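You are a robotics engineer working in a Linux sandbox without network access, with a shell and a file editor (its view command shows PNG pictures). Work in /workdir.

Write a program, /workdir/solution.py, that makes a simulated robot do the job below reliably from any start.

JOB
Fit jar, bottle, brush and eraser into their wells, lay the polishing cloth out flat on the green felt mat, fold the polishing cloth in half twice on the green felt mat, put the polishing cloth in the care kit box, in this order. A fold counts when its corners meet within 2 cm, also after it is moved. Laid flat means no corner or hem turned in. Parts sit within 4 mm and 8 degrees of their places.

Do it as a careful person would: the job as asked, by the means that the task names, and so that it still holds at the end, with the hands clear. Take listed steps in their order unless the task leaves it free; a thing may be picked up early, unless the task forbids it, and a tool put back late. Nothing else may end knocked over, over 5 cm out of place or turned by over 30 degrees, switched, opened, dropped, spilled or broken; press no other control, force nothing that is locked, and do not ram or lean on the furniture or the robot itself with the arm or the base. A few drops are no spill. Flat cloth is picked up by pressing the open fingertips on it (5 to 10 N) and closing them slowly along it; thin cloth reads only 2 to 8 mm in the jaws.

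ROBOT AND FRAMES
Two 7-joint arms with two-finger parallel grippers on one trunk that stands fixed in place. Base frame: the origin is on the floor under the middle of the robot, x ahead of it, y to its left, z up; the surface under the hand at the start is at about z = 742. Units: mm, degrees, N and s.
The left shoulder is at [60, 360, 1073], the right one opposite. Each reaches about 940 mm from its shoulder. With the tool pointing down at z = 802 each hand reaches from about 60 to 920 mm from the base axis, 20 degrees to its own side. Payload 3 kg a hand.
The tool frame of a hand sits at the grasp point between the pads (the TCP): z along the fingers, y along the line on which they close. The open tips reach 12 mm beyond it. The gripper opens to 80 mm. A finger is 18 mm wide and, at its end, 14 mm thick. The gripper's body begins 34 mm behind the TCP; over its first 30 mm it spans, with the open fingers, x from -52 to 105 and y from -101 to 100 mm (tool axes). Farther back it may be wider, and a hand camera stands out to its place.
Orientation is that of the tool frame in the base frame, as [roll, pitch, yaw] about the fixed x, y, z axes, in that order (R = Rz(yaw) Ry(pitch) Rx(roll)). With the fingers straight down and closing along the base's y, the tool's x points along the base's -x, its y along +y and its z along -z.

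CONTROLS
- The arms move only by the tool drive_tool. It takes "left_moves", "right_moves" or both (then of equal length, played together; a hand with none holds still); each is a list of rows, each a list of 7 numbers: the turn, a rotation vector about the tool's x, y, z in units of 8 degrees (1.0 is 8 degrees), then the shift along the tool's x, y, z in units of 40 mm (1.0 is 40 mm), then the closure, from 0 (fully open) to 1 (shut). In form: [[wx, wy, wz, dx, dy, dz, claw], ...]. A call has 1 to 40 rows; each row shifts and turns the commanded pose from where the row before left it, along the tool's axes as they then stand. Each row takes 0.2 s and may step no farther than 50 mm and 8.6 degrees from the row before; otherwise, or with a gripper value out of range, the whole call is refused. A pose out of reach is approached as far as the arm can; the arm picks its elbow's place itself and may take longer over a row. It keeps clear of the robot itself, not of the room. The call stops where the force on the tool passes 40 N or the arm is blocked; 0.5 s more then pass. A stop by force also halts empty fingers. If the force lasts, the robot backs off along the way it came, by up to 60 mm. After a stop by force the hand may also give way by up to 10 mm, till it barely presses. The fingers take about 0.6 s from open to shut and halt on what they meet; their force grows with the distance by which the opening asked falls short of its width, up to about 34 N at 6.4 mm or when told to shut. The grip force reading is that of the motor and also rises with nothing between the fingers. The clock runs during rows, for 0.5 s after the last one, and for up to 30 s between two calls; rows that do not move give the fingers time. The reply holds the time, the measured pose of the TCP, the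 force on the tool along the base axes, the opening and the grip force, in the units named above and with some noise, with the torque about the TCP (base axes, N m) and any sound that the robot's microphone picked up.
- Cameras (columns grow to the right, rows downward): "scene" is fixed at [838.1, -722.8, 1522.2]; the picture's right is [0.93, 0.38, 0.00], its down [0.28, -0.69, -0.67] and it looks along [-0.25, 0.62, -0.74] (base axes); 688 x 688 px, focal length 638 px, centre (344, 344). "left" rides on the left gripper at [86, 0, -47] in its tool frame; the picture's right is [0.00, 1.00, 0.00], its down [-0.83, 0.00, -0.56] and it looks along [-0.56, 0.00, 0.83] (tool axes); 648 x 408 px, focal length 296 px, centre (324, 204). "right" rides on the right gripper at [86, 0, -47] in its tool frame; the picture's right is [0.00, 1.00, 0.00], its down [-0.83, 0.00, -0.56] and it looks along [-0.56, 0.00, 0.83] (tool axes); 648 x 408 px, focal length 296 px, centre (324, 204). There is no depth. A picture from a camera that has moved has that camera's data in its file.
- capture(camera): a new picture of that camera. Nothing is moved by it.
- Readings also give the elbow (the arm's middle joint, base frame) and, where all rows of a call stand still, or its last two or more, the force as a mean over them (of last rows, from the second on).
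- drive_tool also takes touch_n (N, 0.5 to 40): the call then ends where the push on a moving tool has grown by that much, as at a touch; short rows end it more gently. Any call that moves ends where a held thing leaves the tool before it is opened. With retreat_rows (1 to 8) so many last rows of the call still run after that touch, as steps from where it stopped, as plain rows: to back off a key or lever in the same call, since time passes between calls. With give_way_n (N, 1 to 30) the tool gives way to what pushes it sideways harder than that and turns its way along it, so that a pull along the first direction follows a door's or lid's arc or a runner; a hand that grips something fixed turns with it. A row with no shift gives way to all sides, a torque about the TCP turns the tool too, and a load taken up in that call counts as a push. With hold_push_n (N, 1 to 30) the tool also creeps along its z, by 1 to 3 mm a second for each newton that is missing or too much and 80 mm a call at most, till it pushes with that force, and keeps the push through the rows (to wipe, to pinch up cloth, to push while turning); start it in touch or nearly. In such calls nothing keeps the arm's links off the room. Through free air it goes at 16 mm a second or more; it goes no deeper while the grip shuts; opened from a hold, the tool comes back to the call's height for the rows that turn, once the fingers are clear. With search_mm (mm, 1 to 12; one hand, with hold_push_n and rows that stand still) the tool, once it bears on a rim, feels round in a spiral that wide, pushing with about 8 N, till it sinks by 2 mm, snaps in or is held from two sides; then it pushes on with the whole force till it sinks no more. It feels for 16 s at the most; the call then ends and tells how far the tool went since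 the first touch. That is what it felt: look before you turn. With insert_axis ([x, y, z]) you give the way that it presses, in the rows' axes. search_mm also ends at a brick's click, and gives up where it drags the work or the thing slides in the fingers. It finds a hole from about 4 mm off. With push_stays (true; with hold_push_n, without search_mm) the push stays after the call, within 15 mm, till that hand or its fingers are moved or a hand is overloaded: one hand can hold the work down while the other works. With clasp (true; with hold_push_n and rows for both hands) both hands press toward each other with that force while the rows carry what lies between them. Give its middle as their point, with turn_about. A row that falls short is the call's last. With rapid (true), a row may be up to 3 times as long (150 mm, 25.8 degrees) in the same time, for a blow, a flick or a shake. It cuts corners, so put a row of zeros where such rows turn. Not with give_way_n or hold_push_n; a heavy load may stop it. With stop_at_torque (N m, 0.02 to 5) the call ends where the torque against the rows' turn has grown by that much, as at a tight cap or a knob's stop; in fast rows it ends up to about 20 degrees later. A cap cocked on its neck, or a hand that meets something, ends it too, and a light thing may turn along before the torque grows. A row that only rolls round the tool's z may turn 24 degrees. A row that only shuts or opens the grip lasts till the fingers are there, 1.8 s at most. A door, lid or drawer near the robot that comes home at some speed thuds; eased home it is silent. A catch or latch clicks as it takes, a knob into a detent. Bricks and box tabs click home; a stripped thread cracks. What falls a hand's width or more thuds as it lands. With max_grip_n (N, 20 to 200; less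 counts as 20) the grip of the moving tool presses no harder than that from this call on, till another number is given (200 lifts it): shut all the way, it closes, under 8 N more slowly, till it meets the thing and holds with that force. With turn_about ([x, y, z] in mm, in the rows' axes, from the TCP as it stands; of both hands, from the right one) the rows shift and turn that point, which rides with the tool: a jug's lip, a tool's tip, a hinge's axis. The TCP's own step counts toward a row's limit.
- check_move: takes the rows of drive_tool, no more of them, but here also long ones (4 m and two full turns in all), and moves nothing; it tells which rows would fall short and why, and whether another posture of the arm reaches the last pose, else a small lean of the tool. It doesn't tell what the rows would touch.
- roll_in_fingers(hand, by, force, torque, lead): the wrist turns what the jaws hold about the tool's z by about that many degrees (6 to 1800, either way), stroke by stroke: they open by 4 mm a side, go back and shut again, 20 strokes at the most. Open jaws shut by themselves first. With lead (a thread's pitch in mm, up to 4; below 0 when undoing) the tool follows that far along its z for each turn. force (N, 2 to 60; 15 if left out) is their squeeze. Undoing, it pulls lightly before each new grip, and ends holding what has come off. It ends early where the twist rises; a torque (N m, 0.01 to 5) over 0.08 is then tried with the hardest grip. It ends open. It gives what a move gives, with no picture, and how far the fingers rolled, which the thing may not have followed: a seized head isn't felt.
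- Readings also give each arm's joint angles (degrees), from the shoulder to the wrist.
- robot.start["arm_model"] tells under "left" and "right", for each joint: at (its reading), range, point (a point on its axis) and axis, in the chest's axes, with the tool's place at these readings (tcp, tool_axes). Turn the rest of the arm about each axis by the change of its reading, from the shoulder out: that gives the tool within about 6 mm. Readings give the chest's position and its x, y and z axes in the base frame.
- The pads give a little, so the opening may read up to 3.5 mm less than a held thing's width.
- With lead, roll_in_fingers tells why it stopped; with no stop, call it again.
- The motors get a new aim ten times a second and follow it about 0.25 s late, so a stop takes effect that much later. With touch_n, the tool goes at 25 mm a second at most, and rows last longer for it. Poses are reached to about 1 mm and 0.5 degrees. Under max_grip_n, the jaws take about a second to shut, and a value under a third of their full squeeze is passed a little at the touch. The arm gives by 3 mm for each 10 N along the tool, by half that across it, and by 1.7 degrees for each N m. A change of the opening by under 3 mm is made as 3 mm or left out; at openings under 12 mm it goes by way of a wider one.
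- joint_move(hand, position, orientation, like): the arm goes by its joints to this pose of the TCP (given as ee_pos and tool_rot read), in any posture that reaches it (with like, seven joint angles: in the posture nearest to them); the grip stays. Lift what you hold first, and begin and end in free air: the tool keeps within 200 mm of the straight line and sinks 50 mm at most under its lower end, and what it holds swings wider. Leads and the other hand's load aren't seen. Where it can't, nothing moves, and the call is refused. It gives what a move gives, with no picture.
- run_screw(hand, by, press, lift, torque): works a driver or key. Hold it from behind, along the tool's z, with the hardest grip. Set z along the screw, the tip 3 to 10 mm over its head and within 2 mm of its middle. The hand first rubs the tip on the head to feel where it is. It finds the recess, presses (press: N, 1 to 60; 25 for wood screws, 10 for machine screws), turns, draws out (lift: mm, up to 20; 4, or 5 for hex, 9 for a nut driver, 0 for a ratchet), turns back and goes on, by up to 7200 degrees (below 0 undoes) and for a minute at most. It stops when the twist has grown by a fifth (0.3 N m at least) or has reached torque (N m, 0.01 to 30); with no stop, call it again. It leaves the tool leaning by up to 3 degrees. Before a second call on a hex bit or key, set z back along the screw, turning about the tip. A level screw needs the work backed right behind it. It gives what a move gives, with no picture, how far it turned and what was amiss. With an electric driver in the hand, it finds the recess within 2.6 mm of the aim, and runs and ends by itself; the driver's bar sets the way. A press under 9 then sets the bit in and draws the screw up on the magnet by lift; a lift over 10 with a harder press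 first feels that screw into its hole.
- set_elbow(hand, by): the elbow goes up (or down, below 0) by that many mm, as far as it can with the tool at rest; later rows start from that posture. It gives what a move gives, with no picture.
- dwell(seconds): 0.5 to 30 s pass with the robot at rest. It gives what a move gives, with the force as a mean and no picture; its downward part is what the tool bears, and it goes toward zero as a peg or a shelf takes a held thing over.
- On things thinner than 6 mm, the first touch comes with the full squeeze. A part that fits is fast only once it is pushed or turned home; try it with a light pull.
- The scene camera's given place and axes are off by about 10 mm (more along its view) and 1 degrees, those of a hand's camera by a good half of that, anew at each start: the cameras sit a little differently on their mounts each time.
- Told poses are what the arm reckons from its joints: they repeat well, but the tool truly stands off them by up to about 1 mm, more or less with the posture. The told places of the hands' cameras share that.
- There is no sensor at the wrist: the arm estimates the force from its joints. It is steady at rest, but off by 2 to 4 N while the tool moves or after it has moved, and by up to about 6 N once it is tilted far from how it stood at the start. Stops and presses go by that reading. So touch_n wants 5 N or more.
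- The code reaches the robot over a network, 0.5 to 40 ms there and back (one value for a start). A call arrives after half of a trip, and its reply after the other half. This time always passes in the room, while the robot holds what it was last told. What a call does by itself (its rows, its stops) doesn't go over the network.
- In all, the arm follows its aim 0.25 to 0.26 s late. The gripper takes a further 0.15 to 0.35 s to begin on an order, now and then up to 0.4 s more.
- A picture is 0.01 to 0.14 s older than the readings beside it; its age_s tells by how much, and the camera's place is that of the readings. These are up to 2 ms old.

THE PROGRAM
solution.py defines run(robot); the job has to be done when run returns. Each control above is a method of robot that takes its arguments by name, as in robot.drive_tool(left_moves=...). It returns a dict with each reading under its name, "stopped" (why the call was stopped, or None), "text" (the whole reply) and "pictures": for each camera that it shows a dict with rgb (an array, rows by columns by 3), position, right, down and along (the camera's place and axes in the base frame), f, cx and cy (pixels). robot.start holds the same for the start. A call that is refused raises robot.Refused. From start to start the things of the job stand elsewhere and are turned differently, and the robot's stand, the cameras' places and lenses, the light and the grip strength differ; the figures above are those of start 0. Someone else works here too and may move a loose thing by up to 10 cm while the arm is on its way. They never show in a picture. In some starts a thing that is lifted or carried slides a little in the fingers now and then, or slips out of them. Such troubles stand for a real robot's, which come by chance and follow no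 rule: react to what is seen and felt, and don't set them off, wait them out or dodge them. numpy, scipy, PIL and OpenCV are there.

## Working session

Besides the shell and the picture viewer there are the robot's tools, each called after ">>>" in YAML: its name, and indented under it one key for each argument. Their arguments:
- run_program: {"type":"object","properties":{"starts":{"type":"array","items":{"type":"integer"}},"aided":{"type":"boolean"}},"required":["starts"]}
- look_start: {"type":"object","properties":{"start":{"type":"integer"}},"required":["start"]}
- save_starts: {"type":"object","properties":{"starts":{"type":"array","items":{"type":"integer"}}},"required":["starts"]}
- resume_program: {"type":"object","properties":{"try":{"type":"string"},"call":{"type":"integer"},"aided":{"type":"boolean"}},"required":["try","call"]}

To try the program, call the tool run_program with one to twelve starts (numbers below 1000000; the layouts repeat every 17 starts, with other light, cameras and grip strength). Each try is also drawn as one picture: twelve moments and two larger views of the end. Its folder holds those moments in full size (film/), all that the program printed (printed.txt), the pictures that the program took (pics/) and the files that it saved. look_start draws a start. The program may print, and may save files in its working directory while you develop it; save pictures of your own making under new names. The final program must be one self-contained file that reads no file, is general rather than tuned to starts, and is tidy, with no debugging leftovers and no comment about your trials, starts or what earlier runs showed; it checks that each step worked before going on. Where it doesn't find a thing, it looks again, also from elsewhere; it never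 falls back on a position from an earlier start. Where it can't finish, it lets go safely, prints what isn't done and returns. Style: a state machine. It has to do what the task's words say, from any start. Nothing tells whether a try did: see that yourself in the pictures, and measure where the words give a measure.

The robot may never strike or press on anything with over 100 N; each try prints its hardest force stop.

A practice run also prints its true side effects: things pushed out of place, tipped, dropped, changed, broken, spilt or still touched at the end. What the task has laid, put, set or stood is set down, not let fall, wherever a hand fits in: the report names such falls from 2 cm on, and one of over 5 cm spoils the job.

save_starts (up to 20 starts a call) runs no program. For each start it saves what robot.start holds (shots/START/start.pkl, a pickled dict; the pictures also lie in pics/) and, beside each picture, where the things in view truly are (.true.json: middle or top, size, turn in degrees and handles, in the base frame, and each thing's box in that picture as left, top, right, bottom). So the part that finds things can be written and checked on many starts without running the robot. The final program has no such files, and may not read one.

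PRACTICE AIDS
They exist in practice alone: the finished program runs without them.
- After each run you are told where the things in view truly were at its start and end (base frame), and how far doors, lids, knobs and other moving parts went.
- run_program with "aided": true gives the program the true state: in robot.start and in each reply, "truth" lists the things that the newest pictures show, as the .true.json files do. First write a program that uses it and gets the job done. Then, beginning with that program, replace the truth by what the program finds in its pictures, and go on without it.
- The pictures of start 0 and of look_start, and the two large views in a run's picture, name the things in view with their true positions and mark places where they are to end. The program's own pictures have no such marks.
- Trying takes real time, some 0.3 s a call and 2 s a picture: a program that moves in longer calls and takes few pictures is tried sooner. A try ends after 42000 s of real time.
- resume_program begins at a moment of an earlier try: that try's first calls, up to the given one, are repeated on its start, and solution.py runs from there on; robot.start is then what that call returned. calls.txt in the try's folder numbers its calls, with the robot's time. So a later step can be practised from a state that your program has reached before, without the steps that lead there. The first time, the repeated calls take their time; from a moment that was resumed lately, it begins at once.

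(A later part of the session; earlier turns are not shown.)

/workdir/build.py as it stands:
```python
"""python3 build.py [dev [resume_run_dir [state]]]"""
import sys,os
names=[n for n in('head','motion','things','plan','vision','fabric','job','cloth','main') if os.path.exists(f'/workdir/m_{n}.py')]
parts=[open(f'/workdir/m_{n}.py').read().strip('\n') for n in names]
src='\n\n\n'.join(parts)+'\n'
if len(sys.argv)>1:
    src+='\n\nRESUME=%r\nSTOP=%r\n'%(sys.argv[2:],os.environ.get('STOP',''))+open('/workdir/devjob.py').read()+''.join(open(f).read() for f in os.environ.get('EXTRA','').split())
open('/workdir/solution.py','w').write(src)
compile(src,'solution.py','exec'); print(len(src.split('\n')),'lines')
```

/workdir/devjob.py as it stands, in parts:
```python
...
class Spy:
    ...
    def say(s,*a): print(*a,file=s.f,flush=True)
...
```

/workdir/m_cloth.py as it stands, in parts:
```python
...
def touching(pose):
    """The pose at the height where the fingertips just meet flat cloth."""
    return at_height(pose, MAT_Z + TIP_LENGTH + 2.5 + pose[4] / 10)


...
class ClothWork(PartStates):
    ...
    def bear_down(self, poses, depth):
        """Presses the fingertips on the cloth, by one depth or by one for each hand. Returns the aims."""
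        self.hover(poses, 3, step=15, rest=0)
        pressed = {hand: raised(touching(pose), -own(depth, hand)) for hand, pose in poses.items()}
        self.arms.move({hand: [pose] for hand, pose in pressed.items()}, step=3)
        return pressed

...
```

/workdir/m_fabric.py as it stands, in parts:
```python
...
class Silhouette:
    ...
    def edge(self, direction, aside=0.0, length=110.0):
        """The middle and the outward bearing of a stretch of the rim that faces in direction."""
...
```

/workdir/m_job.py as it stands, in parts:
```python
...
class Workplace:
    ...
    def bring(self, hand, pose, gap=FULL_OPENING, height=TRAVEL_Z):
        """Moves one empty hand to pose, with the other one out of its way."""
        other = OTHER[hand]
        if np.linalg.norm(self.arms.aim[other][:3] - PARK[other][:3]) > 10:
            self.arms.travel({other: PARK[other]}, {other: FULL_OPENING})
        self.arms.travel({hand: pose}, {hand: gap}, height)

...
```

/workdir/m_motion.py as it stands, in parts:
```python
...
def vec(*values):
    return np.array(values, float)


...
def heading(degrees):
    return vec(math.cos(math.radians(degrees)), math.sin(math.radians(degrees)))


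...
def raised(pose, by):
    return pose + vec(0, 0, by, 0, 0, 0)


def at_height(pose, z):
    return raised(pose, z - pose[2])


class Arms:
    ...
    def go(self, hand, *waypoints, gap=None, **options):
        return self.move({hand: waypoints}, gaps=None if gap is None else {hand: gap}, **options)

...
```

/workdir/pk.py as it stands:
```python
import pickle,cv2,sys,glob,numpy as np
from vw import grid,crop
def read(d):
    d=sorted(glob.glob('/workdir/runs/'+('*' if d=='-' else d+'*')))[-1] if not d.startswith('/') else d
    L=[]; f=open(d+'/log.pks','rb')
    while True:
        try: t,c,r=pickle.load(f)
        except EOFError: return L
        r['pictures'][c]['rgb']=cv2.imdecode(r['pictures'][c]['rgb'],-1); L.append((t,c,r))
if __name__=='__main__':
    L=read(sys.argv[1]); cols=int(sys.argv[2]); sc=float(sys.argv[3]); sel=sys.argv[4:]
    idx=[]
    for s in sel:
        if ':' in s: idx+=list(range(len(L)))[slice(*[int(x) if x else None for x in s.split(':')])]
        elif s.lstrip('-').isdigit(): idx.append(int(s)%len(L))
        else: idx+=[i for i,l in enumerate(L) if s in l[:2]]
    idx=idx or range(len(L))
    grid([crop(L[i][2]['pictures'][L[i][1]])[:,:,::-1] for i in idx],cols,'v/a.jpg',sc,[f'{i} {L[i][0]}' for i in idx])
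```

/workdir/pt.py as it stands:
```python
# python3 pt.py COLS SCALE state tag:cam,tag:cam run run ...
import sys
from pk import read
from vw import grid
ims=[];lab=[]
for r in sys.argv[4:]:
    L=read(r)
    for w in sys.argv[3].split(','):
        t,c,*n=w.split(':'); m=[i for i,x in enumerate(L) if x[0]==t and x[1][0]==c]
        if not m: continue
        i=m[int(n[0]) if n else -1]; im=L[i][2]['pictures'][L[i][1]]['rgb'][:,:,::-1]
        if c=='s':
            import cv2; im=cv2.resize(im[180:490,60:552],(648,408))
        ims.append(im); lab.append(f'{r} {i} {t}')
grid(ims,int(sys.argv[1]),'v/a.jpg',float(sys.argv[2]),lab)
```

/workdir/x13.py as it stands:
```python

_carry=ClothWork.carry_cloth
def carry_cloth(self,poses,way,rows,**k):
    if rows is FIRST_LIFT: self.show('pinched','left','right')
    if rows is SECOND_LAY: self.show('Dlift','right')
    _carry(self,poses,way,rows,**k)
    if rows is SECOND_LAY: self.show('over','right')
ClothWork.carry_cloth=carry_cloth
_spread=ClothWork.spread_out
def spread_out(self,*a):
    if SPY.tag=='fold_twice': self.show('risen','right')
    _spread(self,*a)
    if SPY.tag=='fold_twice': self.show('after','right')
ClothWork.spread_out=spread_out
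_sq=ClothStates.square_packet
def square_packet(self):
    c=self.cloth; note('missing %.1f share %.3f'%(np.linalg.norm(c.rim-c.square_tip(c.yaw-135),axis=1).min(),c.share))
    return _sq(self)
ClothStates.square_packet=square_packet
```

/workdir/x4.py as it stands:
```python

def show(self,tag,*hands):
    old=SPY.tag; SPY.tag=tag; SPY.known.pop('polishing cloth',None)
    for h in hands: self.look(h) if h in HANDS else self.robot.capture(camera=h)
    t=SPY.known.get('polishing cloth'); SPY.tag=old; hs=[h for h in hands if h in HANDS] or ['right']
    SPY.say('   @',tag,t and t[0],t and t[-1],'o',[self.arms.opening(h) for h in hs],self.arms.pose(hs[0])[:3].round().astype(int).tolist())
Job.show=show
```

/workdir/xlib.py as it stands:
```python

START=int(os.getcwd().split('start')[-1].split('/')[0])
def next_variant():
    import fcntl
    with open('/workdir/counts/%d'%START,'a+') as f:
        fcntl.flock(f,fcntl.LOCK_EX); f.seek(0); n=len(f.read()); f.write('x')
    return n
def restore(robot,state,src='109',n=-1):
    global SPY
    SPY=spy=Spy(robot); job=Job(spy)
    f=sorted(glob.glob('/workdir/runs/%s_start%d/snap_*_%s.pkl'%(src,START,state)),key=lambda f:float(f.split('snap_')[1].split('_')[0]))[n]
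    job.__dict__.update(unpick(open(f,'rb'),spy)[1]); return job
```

View /workdir/v/a.jpg

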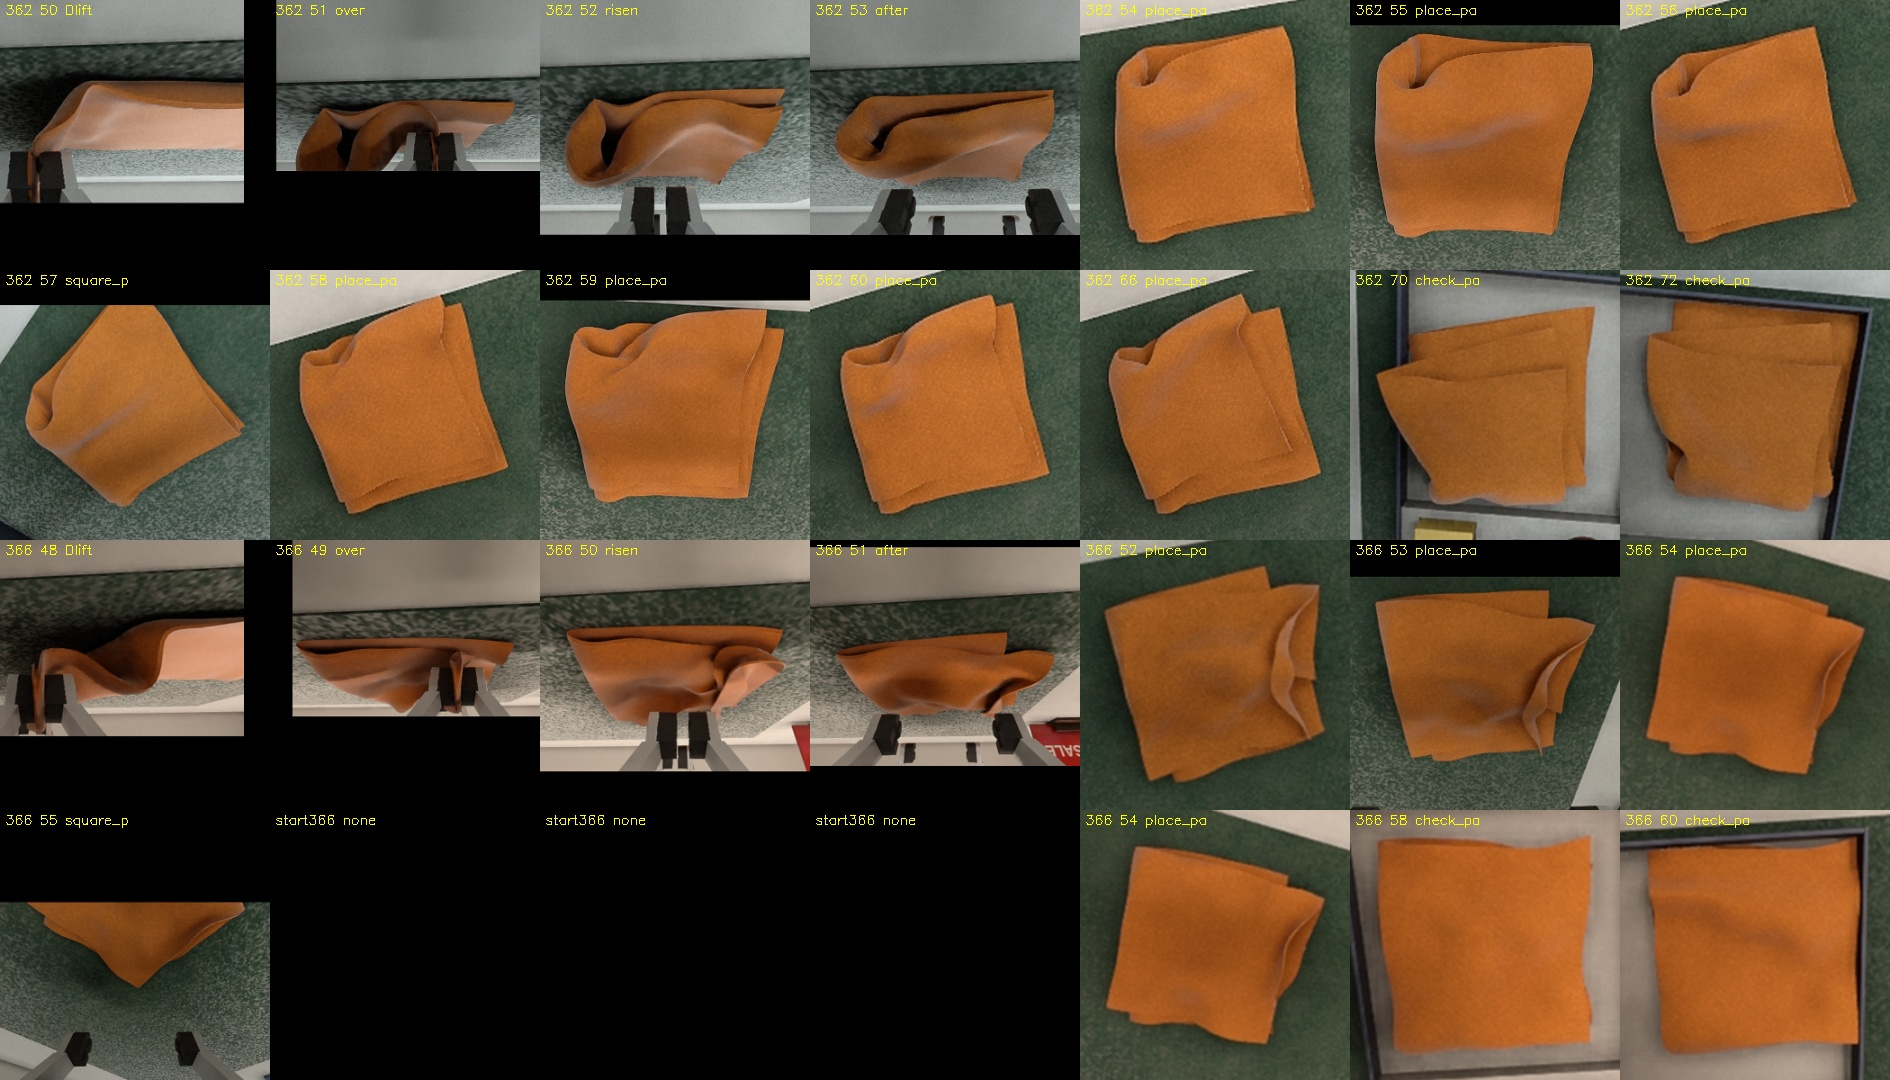

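```bash
cd /workdir && python3 pt.py 3 1.0 'fold_twice:r:-1,Dlift:r,over:r' 136_start362 136_start360 135_start344
```

```text
(no output)
```

View /workdir/v/a.jpg

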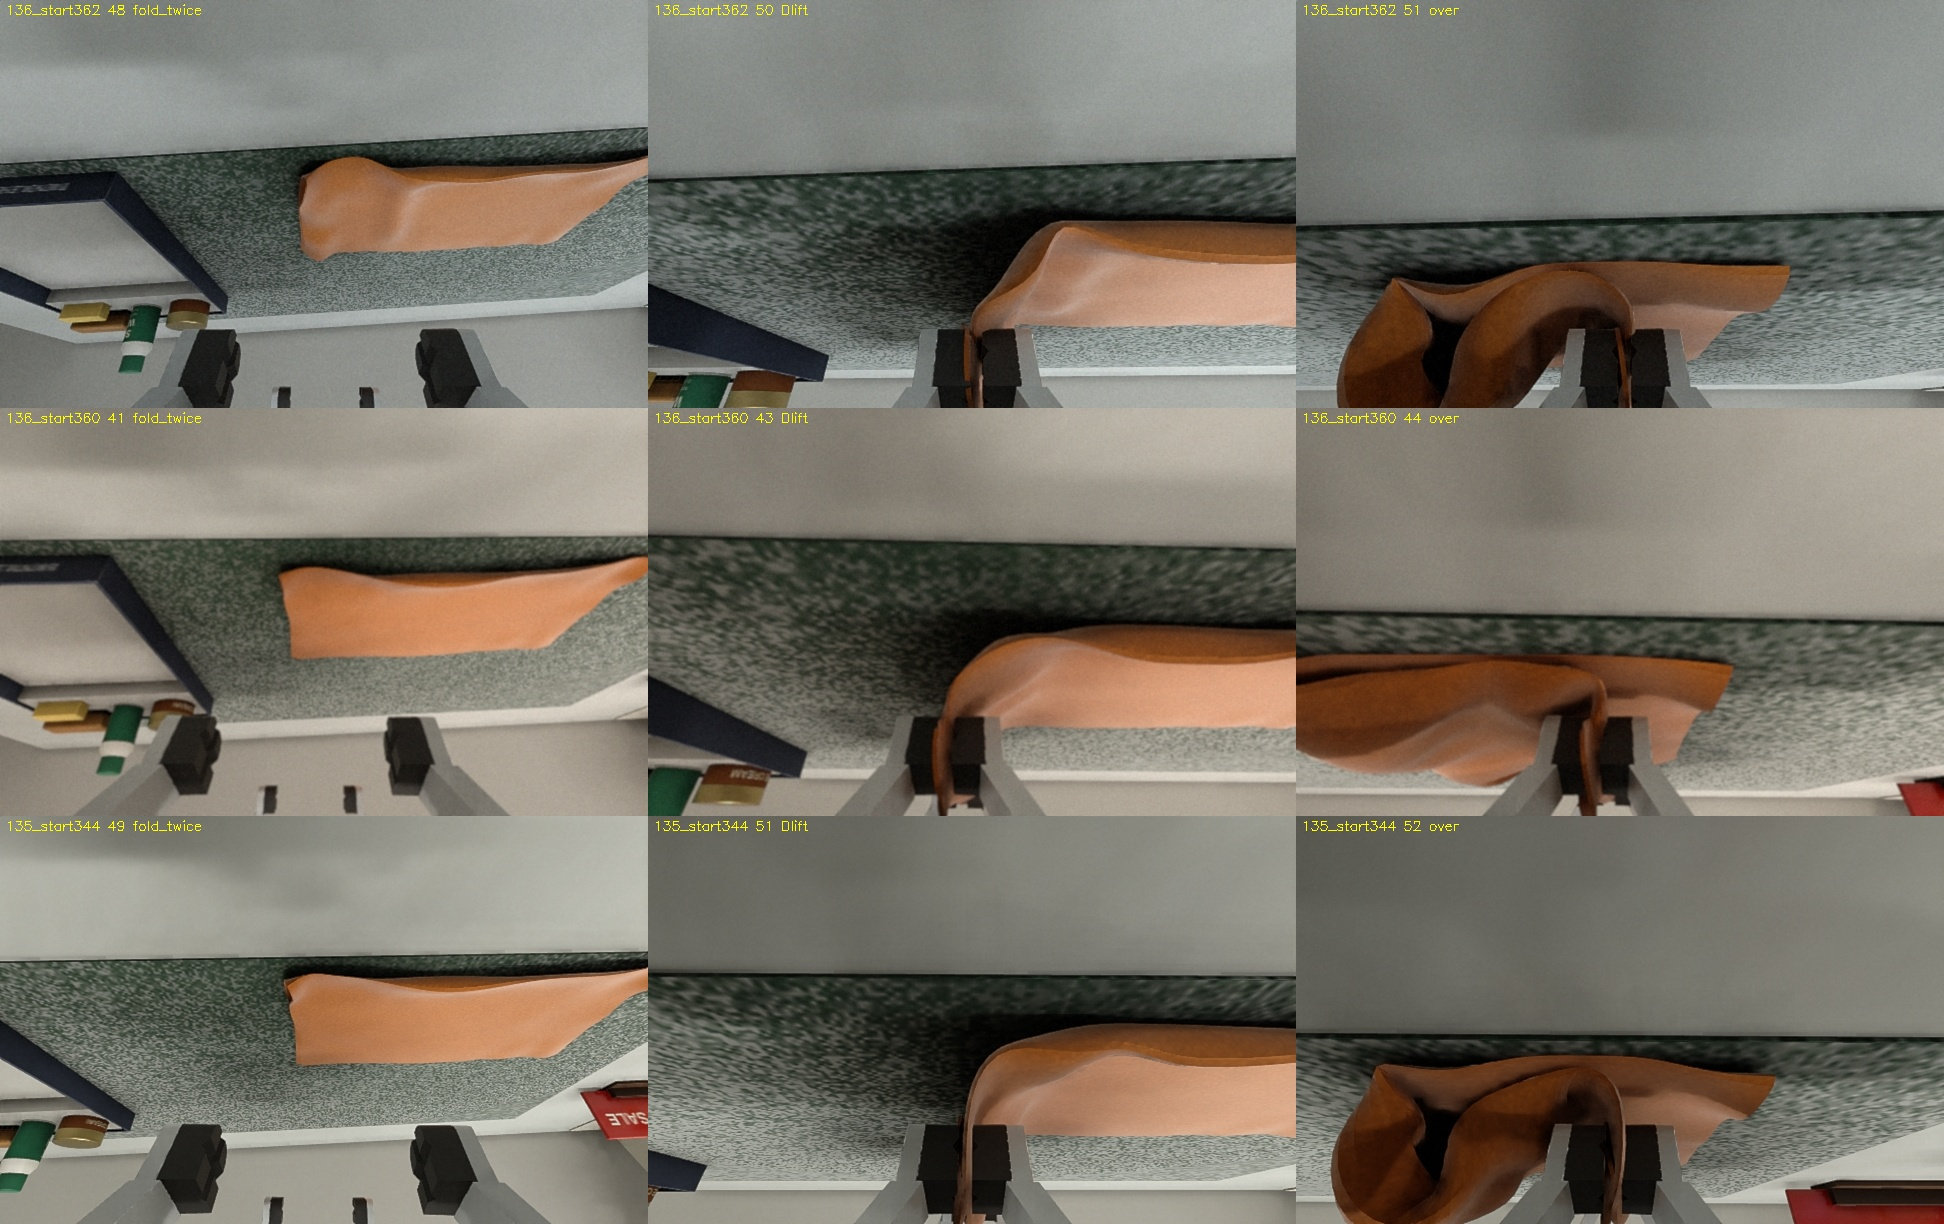

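```bash
cd /workdir && grep "== fold_twice" runs/135_start344/trace.txt runs/136_start362/trace.txt runs/133_start339/trace.txt && cat > x23.py <<'E'

def iron(self,mode,depth):
    cloth=self.cloth; arms=self.arms
    def at(aside): 
        return vec(*cloth.edge(cloth.yaw+180,aside,50)[0]+10*heading(cloth.yaw),0,cloth.yaw,0,0)
    if mode=='sweep':
        for k,a in enumerate((0,)):
            p=at(a); self.bring('right',at_height(p,850 if k==0 else 800),6)
            arms.go('right',raised(touching(p),30),rest=0)
            self.spread_out({'right':p},80,depth)
    else:
        for k,a in enumerate(mode):
            p=at(a)
            if k==0: self.bring('right',at_height(p,850),36)
            arms.go('right',raised(touching(p),25),rest=0,step=25)
            self.bear_down({'right':p},depth)
            arms.go('right',raised(touching(p),25),rest=0,step=15)
def run(robot):
    self=restore(robot,'fold_twice',{344:'135',362:'136',339:'133'}[START],-1); arms=self.arms; arms.reading=robot.start; V=next_variant(); print('variant',V)
    mode,depth=[('sweep',1.5),((-50,25,50,-25),3.3),(None,0)][V]
    SPY.tag='iron'
    if mode: iron(self,mode,depth)
    arms.go('right',raised(arms.aim['right'],60)); self.show('ironed','right')
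    state=self.place_strip
    while state and state!=self.take_packet:
        SPY.tag=state.__name__; SPY.say('== '+SPY.tag); state=state()
E
rm -rf counts; mkdir counts; EXTRA="x4.py x13.py xlib.py x23.py" python3 build.py dev
```

```text
runs/135_start344/trace.txt:== fold_twice  (after call 205)
runs/136_start362/trace.txt:== fold_twice  (after call 174)
runs/136_start362/trace.txt:== fold_twice  (after call 197)
runs/133_start339/trace.txt:== fold_twice  (after call 210)
2043 lines
```

```bash
cd /workdir; ls; wc -l m_*.py solution.py; cat x23.py; cat xlib.py; ls counts
```

```text
__pycache__
all.sh
at.py
build.py
counts
cp1.py
cz.py
dev.py
dev_drop.py
devjob.py
dry.py
e1.py
e2.py
e3.py
e4.py
ed.py
f1.py
f1s.py
f1t.py
f2t.py
fa.py
fs.py
g2.py
geo.py
gr.py
hs.py
keep_108.py
lay.py
lib0.py
lp.py
ls
m_cloth.py
m_fabric.py
m_head.py
m_job.py
m_main.py
m_motion.py
m_plan.py
m_things.py
m_vision.py
mont.py
mp.py
ms.py
mz.py
nt.py
off.py
old_cloth1.txt
old_cloth10.txt
old_cloth11.txt
old_cloth12.txt
old_cloth2.txt
old_cloth3.txt
old_cloth4.txt
old_cloth5.txt
old_cloth6.txt
old_cloth7.txt
old_cloth8.txt
old_cloth9.txt
old_job9.txt
ov.py
pics
pk.py
pk2.py
pl1.py
pt.py
pu.py
pv.py
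rect.py
rep.py
rt.py
runs
s1.py
s2.py
sc.py
shots
sil.py
sk.py
sk2.py
sk3.py
sm.py
sm1.py
sn.py
so.py
solution.py
sp.py
sq.py
st.py
start0
sv.py
t1.py
t10.py
t11.py
t12.py
t13.py
t14.py
t15.py
t16.py
t17.py
t18.py
t19.py
t2.py
t20.py
t3.py
t4.py
t5.py
t6.py
t7.py
t8.py
t9.py
t_plan.py
tf.py
tl.py
tl2.py
tp.py
tr.py
tv.py
tv2.py
tv3.py
tv4.py
tx.py
v
v2.sh
vw.py
wb.py
x1.py
x10.py
x11.py
x12.py
x13.py
x14.py
x15.py
x16.py
x17.py
x18.py
x19.py
x2.py
x20.py
x21.py
x22.py
x23.py
x3.py
x4.py
x5.py
x6.py
x7.py
x8.py
x9.py
xlib.py
zm.py
zs.py
zz.py
   483 m_cloth.py
   109 m_fabric.py
    14 m_head.py
   385 m_job.py
    33 m_main.py
   182 m_motion.py
   181 m_plan.py
    86 m_things.py
   416 m_vision.py
  2042 solution.py
  3931 total

def iron(self,mode,depth):
    cloth=self.cloth; arms=self.arms
    def at(aside): 
        return vec(*cloth.edge(cloth.yaw+180,aside,50)[0]+10*heading(cloth.yaw),0,cloth.yaw,0,0)
    if mode=='sweep':
        for k,a in enumerate((0,)):
            p=at(a); self.bring('right',at_height(p,850 if k==0 else 800),6)
            arms.go('right',raised(touching(p),30),rest=0)
            self.spread_out({'right':p},80,depth)
    else:
        for k,a in enumerate(mode):
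            p=at(a)
            if k==0: self.bring('right',at_height(p,850),36)
            arms.go('right',raised(touching(p),25),rest=0,step=25)
            self.bear_down({'right':p},depth)
            arms.go('right',raised(touching(p),25),rest=0,step=15)
def run(robot):
    self=restore(robot,'fold_twice',{344:'135',362:'136',339:'133'}[START],-1); arms=self.arms; arms.reading=robot.start; V=next_variant(); print('variant',V)
    mode,depth=[('sweep',1.5),((-50,25,50,-25),3.3),(None,0)][V]
    SPY.tag='iron'
    if mode: iron(self,mode,depth)
    arms.go('right',raised(arms.aim['right'],60)); self.show('ironed','right')
    state=self.place_strip
    while state and state!=self.take_packet:
        SPY.tag=state.__name__; SPY.say('== '+SPY.tag); state=state()

START=int(os.getcwd().split('start')[-1].split('/')[0])
def next_variant():
    import fcntl
    with open('/workdir/counts/%d'%START,'a+') as f:
        fcntl.flock(f,fcntl.LOCK_EX); f.seek(0); n=len(f.read()); f.write('x')
    return n
def restore(robot,state,src='109',n=-1):
    global SPY
    SPY=spy=Spy(robot); job=Job(spy)
    f=sorted(glob.glob('/workdir/runs/%s_start%d/snap_*_%s.pkl'%(src,START,state)),key=lambda f:float(f.split('snap_')[1].split('_')[0]))[n]
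    job.__dict__.update(unpick(open(f,'rb'),spy)[1]); return job
```

```bash
cd /workdir; cat m_cloth.py
```

```text
# ---------------------------------------------------------------------------
# The cloth
# ---------------------------------------------------------------------------

HALF = CLOTH_SIDE / 2
CLOTH_GRIP_N = 20
PINCH_GAP = 57
GATHERED_GAP = 22
SCOOPED_GAP = 16
SCOOP_REACH = 47
NEAT_SCOOP = {"left": (4.6, 9.0), "right": (3.0, SCOOPED_GAP)}
JOG_DISTANCE = 70
TRAY_CORNER = vec(-TRAY_SIZE[0], TRAY_SIZE[1]) / 2
BUNCH_ASIDE = -40
AHEAD, LEFT, BACK, RIGHT = 0.0, 90.0, 180.0, -90.0
SIDE = {"left": 1, "right": -1}
PRESSING_HAND = np.vstack([HAND_BODY, finger_points(FULL_OPENING)])
CLOTH_STEPS = ("lay the cloth flat", "fold it once", "fold it a second time", "put it in the box")
DRAW_Z = 808.0
DRAW_PATH = ((-115, 180), (-110, 103), (-70, 33), (-5, -10), (58, -55))
TRAIL = 115.0
DRAW_LEAD = 14.0

# How far the fingertips are aimed below the face of flat cloth; the arm gives, with about 2 N for each mm.
STROKE_DEPTH = 5.0
SLIDE_DEPTH = 3.3
PINCH_DEPTH = 4.4
SCOOP_DEPTH = {"left": 6.6, "right": 4.4}
SWEEP_DEPTH = 1.5
PAT_DEPTH = -1.1

# The ways of both hands with the cloth: how far along (the second fold's as a share of its way) and how high.
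CORNER_LIFT = ((0, 800), (0, 825), (15, 792), (30, 766), (-30, 762))
FIRST_LIFT = ((0, 800), (0, 830), (-50, 900))
FIRST_LAY = ((-20, 880), (40, 830), (100, 785), (130, 763))
SECOND_LIFT = ((0.04, 792),)
SECOND_LAY = {"left": ((0.19, 812), (0.35, 827), (0.47, 827), (0.61, 822), (0.8, 796), (0.93, 777), (1, 766)),
              "right": ((0.19, 820), (0.35, 843), (0.47, 847), (0.61, 841), (0.8, 816), (0.93, 785), (1, 766))}


def own(value, hand):
    """A hand's own share of a value that is given either for each hand or for both alike."""
    return value[hand] if isinstance(value, dict) else value


def touching(pose):
    """The pose at the height where the fingertips just meet flat cloth."""
    return at_height(pose, MAT_Z + TIP_LENGTH + 2.5 + pose[4] / 10)


def handiest(spot, z, yaw):
    """The hand and upright pose, at yaw or half a turn from it, that reach a spot with the most to spare."""
    choices = [(hand, vec(*spot, z, wrap(yaw) + flip, 0, 0)) for hand, flip in product(HANDS, (0, -180, 180))]
    return max(choices, key=lambda choice: min(reach_margin(*choice), 40))


def drawn_apart(poses):
    """Poses high over those of both hands, with more room between them."""
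    back = vec(*80 * heading(poses["right"][3]), 0, 0, 0, 0)
    return {"left": at_height(poses["left"], TRAVEL_Z), "right": at_height(poses["right"], TRAVEL_Z) - back}


class ClothWork(PartStates):
    """Looking at the cloth, sliding it and pinching it."""

    cloth = None

    @property
    def home(self):
        """Where the cloth's middle should be for folding."""
        return vec(self.mat.origin[0] - MAT_SIZE[0] / 2 + HALF + 14, 100)

    @property
    def tray(self):
        return self.box @ Frame.upright(*TRAY_CENTRE, 0, 0)

    @property
    def stroke_ends(self):
        """How far to the right and to the left the fingers can draw the cloth."""
        return {RIGHT: self.box.origin[1] + BOX_SIZE[1] / 2 + 75, LEFT: self.mat.origin[1] + 365}

    def see_cloth(self, level=MAT_Z + 2):
        """Looks from above, from one place after another, till the cloth's whole rim has been seen."""
        target = self.cloth.centre if self.cloth else self.mat((0, 270, 0))[:2]
        views = []
        for turn, elsewhere in ((0, (0, 0)), (40, (0, 300)), (-40, (-60, -300)), (0, (-250, 0)), (70, (0, 0))):
            views.append(self.unscreened(self.look_at(target - (40, 0), 1030, turn)))
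            cloth = Silhouette(views, self.mat.origin, level)
            if cloth.whole:
                self.cloth = cloth
                return cloth
            target = (cloth.centre + cloth.cut.mean(axis=0)) / 2 if cloth.found else self.mat((*elsewhere, 0))[:2]
        raise GiveUp("the cloth was not found")

    def cloth_stayed(self, hand, slack):
        return self.cloth.stayed(self.unscreened(self.look(hand)), slack)

    def hover(self, poses, height, **options):
        """Takes the hands to that height over the cloth. Returns why they stopped, or None."""
        return self.arms.move({hand: [raised(touching(pose), height)] for hand, pose in poses.items()}, **options)

    def bear_down(self, poses, depth):
        """Presses the fingertips on the cloth, by one depth or by one for each hand. Returns the aims."""
        self.hover(poses, 3, step=15, rest=0)
        pressed = {hand: raised(touching(pose), -own(depth, hand)) for hand, pose in poses.items()}
        self.arms.move({hand: [pose] for hand, pose in pressed.items()}, step=3)
        return pressed

    def plan_slide(self, start, end):
        """The hand and poses that get farthest along a slide; start and end are x, y and the hand's yaw."""
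        fence = Obstacle(self.mat @ Frame.upright(0, MAT_SIZE[1] / 2 + 115, 0, 0), (500, 100), 0, TRAVEL_Z)
        obstacles, choices = self.obstacles() + [fence], []
        for hand, flip, pitch in product(HANDS, (-180, 0, 180), (0, 10, 18)):
            poses = [touching(vec(x, y, 0, yaw + flip, pitch, 0)) for x, y, yaw in np.linspace(start, end, 21)]
            margins = [min(reach_margin(hand, pose), 3 * clearance(Frame.of_tool(pose)(PRESSING_HAND), obstacles) - 15)
                       for pose in poses]
            count = next((k for k, margin in enumerate(margins) if margin < 0), len(poses))
            if count > 1:
                twist = abs(poses[count // 2][3] - bearing(poses[count // 2][:2] - SHOULDERS[hand][:2]))
                merit = count - pitch / 20 + min(40, *margins[:count]) / 40 - twist / 400
                choices.append((merit, hand, poses[0], poses[count - 1]))
        return max(choices, key=lambda choice: choice[0])[1:] if choices else None

    def slide_cloth(self, start, end, depth=SLIDE_DEPTH):
        """Slides the cloth under the open fingertips, if it still lies where it did."""
        plan, arms = self.plan_slide(start, end), self.arms
        if plan is None:
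            return
        hand, first, last = plan
        self.bring(hand, at_height(first, TRAVEL_Z))
        if not self.cloth_stayed(hand, 20):
            return
        arms.go(hand, raised(first, 45), rest=0)
        height = self.bear_down({hand: first}, depth)[hand][2]
        arms.go(hand, at_height(last, height), step=25, turn=5, rest=0)
        arms.go(hand, raised(arms.aim[hand], 50), step=30, rest=0)
        self.cloth.centre = self.cloth.centre + (last - first)[:2] * 0.8

    def stroke(self, way, aside):
        """Draws the cloth along the mat by its leading edge; what trails behind unrolls on the felt."""
        cloth = self.cloth
        point, facing = cloth.edge(way + cloth.yaw, aside)
        point = point - heading(facing) * 18
        end = vec(point[0] + self.home[0] - cloth.centre[0], self.stroke_ends[way], way)
        self.slide_cloth(vec(*point, facing), end, STROKE_DEPTH)

    def work_fingers(self, poses, goal, drift=(0, 0)):
        """Takes the fingers of pressed hands slowly to an opening; the hands drift by so much for each mm of it."""
        arms, first = self.arms, max(map(self.arms.opening, poses))

        def paths(gaps):
            return {hand: [pose + (first - gap) * vec(*drift, 0, 0, 0, 0) for gap in gaps] for hand, pose in poses.items()}

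        for _ in range(8):
            now = max(map(arms.opening, poses), key=lambda opening: abs(opening - goal))
            if abs(now - goal) < 3:
                break
            gaps = np.linspace(now, goal, 1 + round(abs(now - goal) / 5))[1:]
            if arms.play(paths(gaps), dict.fromkeys(poses, gaps), max_grip_n=200):
                arms.move(paths([max(map(arms.opening, poses))]), gaps={hand: arms.opening(hand) for hand in poses})

    def shut_on_cloth(self, poses, height, force=CLOTH_GRIP_N):
        """Takes the pressure off the mat, with the hands at that height over the cloth, and shuts the fingers."""
        for _ in range(3):
            if not self.hover(poses, height, step=4):
                break
        for _ in range(4):
            stopped = self.arms.set_gap(dict.fromkeys(poses, 0), max_grip_n=force)
            if not stopped and all(self.arms.opening(hand) < 10 for hand in poses):
                break

    def spread_out(self, poses, gap, depth, drift=(0, 0)):
        """Opens the fingers while they press lightly, which spreads a ridge or a curl flat, and lifts them off."""
        self.work_fingers(self.bear_down(poses, depth), gap, drift)
        self.lift_off(poses)

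    def pinch(self, poses):
        """Gathers a ridge of cloth in each hand. Returns whether all hold one; if not, the cloth is spread again."""
        self.work_fingers(self.bear_down(poses, PINCH_DEPTH), GATHERED_GAP)
        self.shut_on_cloth(poses, 1.5)
        if self.holding_cloth(poses):
            return True
        self.unpinch(poses)
        return False

    def unpinch(self, poses):
        self.arms.set_gap(dict.fromkeys(poses, GATHERED_GAP))
        self.spread_out(poses, PINCH_GAP, PINCH_DEPTH)

    def lift_off(self, hands=HANDS):
        self.arms.move({hand: [raised(self.arms.aim[hand], 45)] for hand in hands}, step=15, rest=0)

    def part_hands(self):
        self.arms.move({hand: [pose] for hand, pose in drawn_apart(self.arms.aim).items()}, rest=0)

    def holding_cloth(self, hands):
        """Whether each of the hands has two layers or more between its fingers."""
        return all(1.6 < self.arms.opening(hand) < 10 for hand in hands)

    def bring_both(self, poses, gap):
        """Brings both hands to their poses over the cloth, if it still lies where it did. Returns whether it does."""
        self.arms.travel(drawn_apart(poses), dict.fromkeys(HANDS, gap))
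        stayed = all(self.cloth_stayed(hand, 13) for hand in HANDS)
        if stayed:
            self.arms.move({hand: [pose] for hand, pose in poses.items()}, step=30)
        return stayed

    def carry_cloth(self, poses, way, rows, **options):
        """Moves the hands from their poses along way, to the lengths and heights in rows, or in each hand's rows."""
        self.arms.move({hand: [vec(*pose[:2] + way * along, z, *pose[3:5], 0) for along, z in own(rows, hand)]
                        for hand, pose in poses.items()}, **options)

    def sweep_corner(self, corner, direction):
        """Pins the cloth with one finger and strokes it toward a corner with the other, which flattens a pucker."""
        arms, gaps, roll = self.arms, np.linspace(6, FULL_OPENING, 16), 3.5
        poses = [raised(touching(vec(*corner + (reach - 112) * heading(direction), 0, direction + 90, 0, -roll)),
                        reach * math.sin(math.radians(roll)) - SWEEP_DEPTH) for reach in gaps / 2 + 7]
        self.bring("right", at_height(poses[0], TRAVEL_Z), gaps[0])
        if not self.cloth_stayed("right", 10):
            return
        arms.go("right", raised(poses[0], 40), rest=0)
        arms.go("right", raised(poses[0], 4.5), step=15, rest=0)
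        arms.go("right", poses[0], step=3)
        arms.play({"right": poses[1:]}, {"right": gaps[1:]}, max_grip_n=200)
        self.lift_off(["right"])

    def square_corner(self, direction):
        """Closes the fingers on the mat across the open corner, which pushes back the layers that stand out."""
        arms, (spot, width) = self.arms, self.cloth.behind_corner(direction, 11)
        hand, pose = handiest(spot, MAT_Z + TIP_LENGTH, direction)
        wide = min(FULL_OPENING, width + 14)
        if hand_clearance(raised(pose, 5), wide, self.obstacles()) < 1:
            return
        self.bring(hand, at_height(pose, 850), wide)
        if not self.cloth_stayed(hand, 8):
            return
        low = raised(pose, -1.2)
        arms.go(hand, raised(pose, 30), step=30, rest=0)
        arms.go(hand, raised(pose, 5), step=12, rest=0)
        arms.go(hand, low, step=3)
        for gap in (40, 30, 20):
            self.work_fingers({hand: low}, gap)
            arms.set_gap({hand: wide}, rows=2)
        arms.go(hand, raised(pose, 60), step=25, rest=0)


class ClothStates(ClothWork):
    """The states that smooth the cloth, fold it and put it away. Each returns the next state."""

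    strokes = 0
    scoops = 0
    sweeps = 0
    jogs = 0
    steps_done = 0

    def study_cloth(self):
        cloth = self.see_cloth()
        self.steps_done = int(cloth.flat)
        if not cloth.spread:
            return self.smooth_cloth
        if np.any(np.abs(cloth.centre - self.home) > (15, 30)) or abs(cloth.yaw) > 8:
            return self.centre_cloth
        return self.fold_once if cloth.flat else self.free_corner

    def smooth_cloth(self):
        cloth = self.cloth
        way = RIGHT if cloth.centre[1] > sum(self.stroke_ends.values()) / 2 else LEFT
        bunched = cloth.share < 0.5
        self.stroke(way, BUNCH_ASIDE if bunched and way == RIGHT else (0, 0, 70, 70, -70, -70)[self.strokes % 6])
        self.strokes += 1
        return self.study_cloth

    def free_corner(self):
        """Lifts the cloth near a corner that is tucked in till the tuck drops open, and lays the corner down trailing."""
        cloth = self.cloth
        corner = cloth.worst_corner()[1]
        way = LEFT if corner[1] < cloth.centre[1] else RIGHT
        hand, pose = handiest(corner + 100 * unit(cloth.centre - corner), TRAVEL_Z, cloth.yaw)
        poses = {hand: pose}
        if reach_margin(hand, touching(pose)) < 0 or hand_clearance(raised(touching(pose), 5), PINCH_GAP, self.obstacles()) < 1:
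            return self.smooth_cloth
        self.bring(hand, pose, PINCH_GAP)
        if self.cloth_stayed(hand, 13) and self.pinch(poses):
            self.carry_cloth(poses, heading(way), CORNER_LIFT, step=15)
            self.unpinch({hand: self.arms.aim[hand]})
        return self.study_cloth

    def centre_cloth(self):
        """Draws the flat cloth to where it is folded, by the edge that leads on the way there."""
        cloth = self.cloth
        way = 90 * round(bearing(self.home - cloth.centre) / 90)
        reach = 70 if way == AHEAD else HALF - 25
        self.slide_cloth(vec(*cloth.centre + heading(way + cloth.yaw) * reach, way + cloth.yaw),
                         vec(*self.home + heading(way) * reach, way))
        return self.study_cloth

    def fold_once(self):
        """Pinches the middle line, lifts it till the halves hang together, and lays them down toward the robot."""
        arms = self.arms
        near_left, near_right, far_right, far_left = self.cloth.corners(self.cloth.yaw)
        left, right = (near_left + far_left) / 2, (near_right + far_right) / 2
        yaw = bearing(right - left)
        inward = heading(yaw + RIGHT)
        poses = {"left": vec(*left + 35 * heading(yaw), MAT_Z + 45, yaw, 0, 0),
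                 "right": vec(*right - 35 * heading(yaw), MAT_Z + 45, yaw + 180, 0, 0)}
        if not self.bring_both(poses, PINCH_GAP):
            return self.study_cloth
        if not self.pinch(poses):
            self.part_hands()
            return self.study_cloth
        self.carry_cloth(poses, inward, FIRST_LIFT, step=22, rest=2)
        self.carry_cloth(poses, inward, FIRST_LAY, step=15, rest=0)
        arms.set_gap(dict.fromkeys(HANDS, 24))
        self.lift_off()
        self.part_hands()
        self.cloth.centre = self.cloth.centre + 70 * inward
        return self.place_strip

    def place_strip(self):
        """Slides the once folded cloth to where both hands reach all along it."""
        cloth, goal = self.see_cloth(), self.home + (-82, 28)
        if not cloth.folded(1):
            return self.study_cloth
        self.steps_done = 2
        within_reach = all(reach_margin(hand, touching(pose)) > 2 for hand, pose in self.scoop_poses().items())
        if within_reach and abs(cloth.yaw) < 4 and -8 < cloth.centre[0] - goal[0] < 45 and -50 < cloth.centre[1] - goal[1] < 15:
            return self.fold_twice
        self.slide_cloth(vec(*cloth.centre, cloth.yaw), vec(*goal, 0))
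        return self.place_strip

    def scoop_poses(self):
        """Both hands back to back at the strip's right end, each with one finger on the cloth and one on the mat."""
        cloth, poses = self.cloth, {}
        inward, open_side = heading(cloth.yaw + LEFT), cloth.edge(cloth.yaw, -100, 60)[0]
        for hand, inset, pitch, turn in (("left", 24, 15, -180), ("right", 134, 20, 0)):
            hem = cloth.edge(cloth.yaw + RIGHT, 35 * SIDE[hand], 50)[0]
            spot = open_side - inset * heading(cloth.yaw) + inward * ((hem - open_side) @ inward + SCOOP_REACH - PINCH_GAP / 2)
            poses[hand] = vec(*spot, MAT_Z + 45, cloth.yaw + turn, pitch, -3.5 * SIDE[hand])
        return poses

    def layer_left_lying(self, pinched):
        """Whether cloth still lies on the mat where the left hand has lifted the strip's end."""
        spots = Frame.upright(*pinched[:2], MAT_Z + 2, self.cloth.yaw)(lattice(np.arange(-20, 10, 2), np.arange(-28, -15, 2), (0,)))
        view = self.look("left")
        pixels = view.project(spots)
        shown = view.lookup(view.clear, pixels)
        return np.sum(view.lookup(redness(view), pixels)[shown] > 0.07) > 0.12 * shown.sum()

    def scooped_neatly(self, pinched):
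        """Whether each hand holds the layers of the strip's end and no more. After some tries more is let pass."""
        self.scoops += 1
        slack = 0.4 * np.clip(self.scoops - 4, 0, 4)
        return (all(low - slack < self.arms.opening(hand) < high + slack for hand, (low, high) in NEAT_SCOOP.items())
                and not self.layer_left_lying(pinched))

    def fold_twice(self):
        """Scoops up both layers at the strip's right end and lays them on its left end."""
        cloth, arms, poses = self.cloth, self.arms, self.scoop_poses()
        inward = heading(cloth.yaw + LEFT)
        if not self.bring_both(poses, PINCH_GAP):
            return self.place_strip
        self.work_fingers(self.bear_down(poses, SCOOP_DEPTH), SCOOPED_GAP, inward / 2)
        held = {hand: pose + vec(*inward * (PINCH_GAP - 12) / 2, 0, 0, 0, 0) for hand, pose in poses.items()}
        self.shut_on_cloth(held, 0)
        way = inward * ((cloth.edge(cloth.yaw + LEFT)[0] - (held["left"] + held["right"])[:2] / 2) @ inward - 43)
        self.carry_cloth(held, way, SECOND_LIFT, step=18)
        if not self.scooped_neatly(held["left"]):
            self.hover(held, 4, step=15)
            self.work_fingers(dict(arms.aim), PINCH_GAP, inward / 2)
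            self.lift_off()
            self.part_hands()
            return self.place_strip
        self.carry_cloth(held, way, SECOND_LAY, step=18)
        self.work_fingers(dict(arms.aim), 50, -inward / 2)
        self.lift_off()
        pats = {hand: pose * (1, 1, 1, 1, 1, 0) + vec(*way - 25 * inward, 0, 0, 0, 0) for hand, pose in held.items()}
        arms.move({hand: [at_height(pose, MAT_Z + 60)] for hand, pose in pats.items()}, step=25, gaps=dict.fromkeys(HANDS, 6))
        self.spread_out(pats, 60, PAT_DEPTH, -inward / 2)
        self.part_hands()
        cloth.centre = cloth.centre + 85 * inward
        return self.place_packet

    def place_packet(self):
        """Slides the twice folded cloth to where the way into the box begins."""
        cloth, start = self.see_cloth(MAT_Z + 6), self.tray((-5, 320, 0))[:2]
        if cloth.folded(1):
            return self.place_strip
        if not cloth.folded(2):
            raise GiveUp("the second fold is not neat")
        self.steps_done = 3
        if np.all(np.abs(cloth.centre - start) < (15, 30)) and abs(cloth.yaw) < 10:
            return self.square_packet
        self.slide_cloth(vec(*cloth.centre, cloth.yaw), vec(*start, 0))
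        return self.place_packet

    def square_packet(self):
        """Flattens the corner where the creases meet, if it is drawn in, and lines up the layers at the open corner."""
        cloth = self.cloth
        corner = cloth.square_tip(cloth.yaw - 135)
        if self.sweeps < 3 and np.linalg.norm(cloth.rim - corner, axis=1).min() > 18:
            self.sweeps += 1
            self.sweep_corner(corner, cloth.yaw - 135)
            return self.place_packet
        self.square_corner(cloth.yaw + 45)
        return self.take_packet

    def take_packet(self):
        """Shuts the fingers across the corner where the two creases meet."""
        arms, cloth = self.arms, self.see_cloth(MAT_Z + 6)
        _, tip, _, far = cloth.corners(cloth.yaw)
        pose = touching(vec(*tip + 18 * unit(far - tip), 0, bearing(far - tip), 0, 0))
        self.bring("right", at_height(pose, TRAVEL_Z))
        if not self.cloth_stayed("right", 10):
            return self.place_packet
        arms.go("right", raised(pose, 35), rest=0)
        self.work_fingers(self.bear_down({"right": pose}, SLIDE_DEPTH), GATHERED_GAP)
        self.shut_on_cloth({"right": pose}, -0.5, 200)
        if self.holding_cloth(["right"]):
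            return self.stow_packet
        arms.go("right", raised(pose, 50), gap=FULL_OPENING)
        return self.take_packet

    def stow_packet(self):
        """Draws the folded cloth over the box's wall. Its layers stay in line as long as it trails and never hangs."""
        arms = self.arms
        start = arms.aim["right"]
        tail, poses = start[:2] + TRAIL * heading(start[3]), [at_height(start, 785)]
        stops = [start[:2], *self.tray(np.insert(DRAW_PATH, 2, 0, axis=1))[:, :2]]
        for point in np.vstack([np.linspace(first, last, 2 + int(np.linalg.norm(last - first) / 14))[1:] for first, last in zip(stops, stops[1:])]):
            tail = point + TRAIL * unit(tail - point)
            lead = np.interp(self.tray.inverse()((*point, 0))[1], (30, 110), (DRAW_LEAD, 0))
            pose = vec(*point, DRAW_Z, bearing(tail - point) + lead, -15, 0)
            poses.append(raised(pose, max(0.0, 10 - hand_clearance(pose, 0, self.obstacles()))))
        arms.go("right", *poses, step=16, rest=2)
        arms.set_gap({"right": 36})
        clear = arms.aim["right"] + vec(*-25 * heading(poses[-1][3]), 35, 0, 0, 0)
        arms.go("right", clear, raised(clear, 40), step=15)
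        return self.check_packet

    def check_packet(self):
        """Sees whether the folded cloth lies in the tray, with its open corner in the tray's corner."""
        view = self.look_at(self.tray((-20, 0, 0)), 1000)
        self.check_box(view)
        cloth = Silhouette([self.unscreened(view)], self.mat.origin, TRAY_FLOOR + 6)
        rim = self.tray.inverse()(np.insert(cloth.rim, 2, 0, axis=1))[:, :2]
        if not cloth.found or np.abs(rim.mean(axis=0)).max() > TRAY_SIZE[0] / 2:
            return self.place_packet
        self.cloth = cloth
        if self.jogs < 2 and np.linalg.norm(rim - TRAY_CORNER, axis=1).min() > 12:
            return self.jog_packet
        if not cloth.folded(2) or np.any(np.abs(rim) > np.abs(TRAY_CORNER) + 15):
            raise GiveUp("the cloth does not lie neatly in the box")
        self.steps_done = 4
        return self.check_parts

    def jog_packet(self):
        """Slides the folded cloth into a corner of the tray, whose walls push back the layers that stand out."""
        arms, cloth = self.arms, self.cloth
        middle = np.clip(self.tray.inverse()((*cloth.centre, 0))[:2], -35, 35)
        goal = TRAY_CORNER - JOG_DISTANCE * np.sign(TRAY_CORNER)
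        first, last = (vec(*self.tray((*spot, 0))[:2] + 20 * heading(yaw - 45), TRAY_FLOOR + TIP_LENGTH + 3, yaw - 45, 0, 0)
                       for spot, yaw in ((middle, cloth.yaw), (goal, self.box.yaw)))
        *_, first = last, *takewhile(lambda pose: hand_clearance(pose, 60, self.obstacles()) > 1, np.linspace(last, first, 9))
        self.bring("right", at_height(first, TRAVEL_Z), 60)
        if self.cloth_stayed("right", 25):
            arms.go("right", raised(first, 12), step=25, rest=0)
            arms.go("right", first, step=4)
            arms.go("right", last, step=8, rest=2)
            arms.go("right", raised(last, 15), raised(last, 60), step=15, rest=0)
            self.jogs += 1
        return self.check_packet

    def check_parts(self):
        """Sees, from as many sides as it takes, that every part still sits in its well."""
        doubtful = PARTS
        for turn in (0, 70, 140, -60):
            view = self.look_at(self.box((100, 0, 0)), 905, turn)
            self.check_box(view)
            doubtful = [part for part in doubtful if not self.sits_in_well(part, [view])]
            if not doubtful:
                break
        self.seated = [part for part in PARTS if part not in doubtful]
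        return None
```

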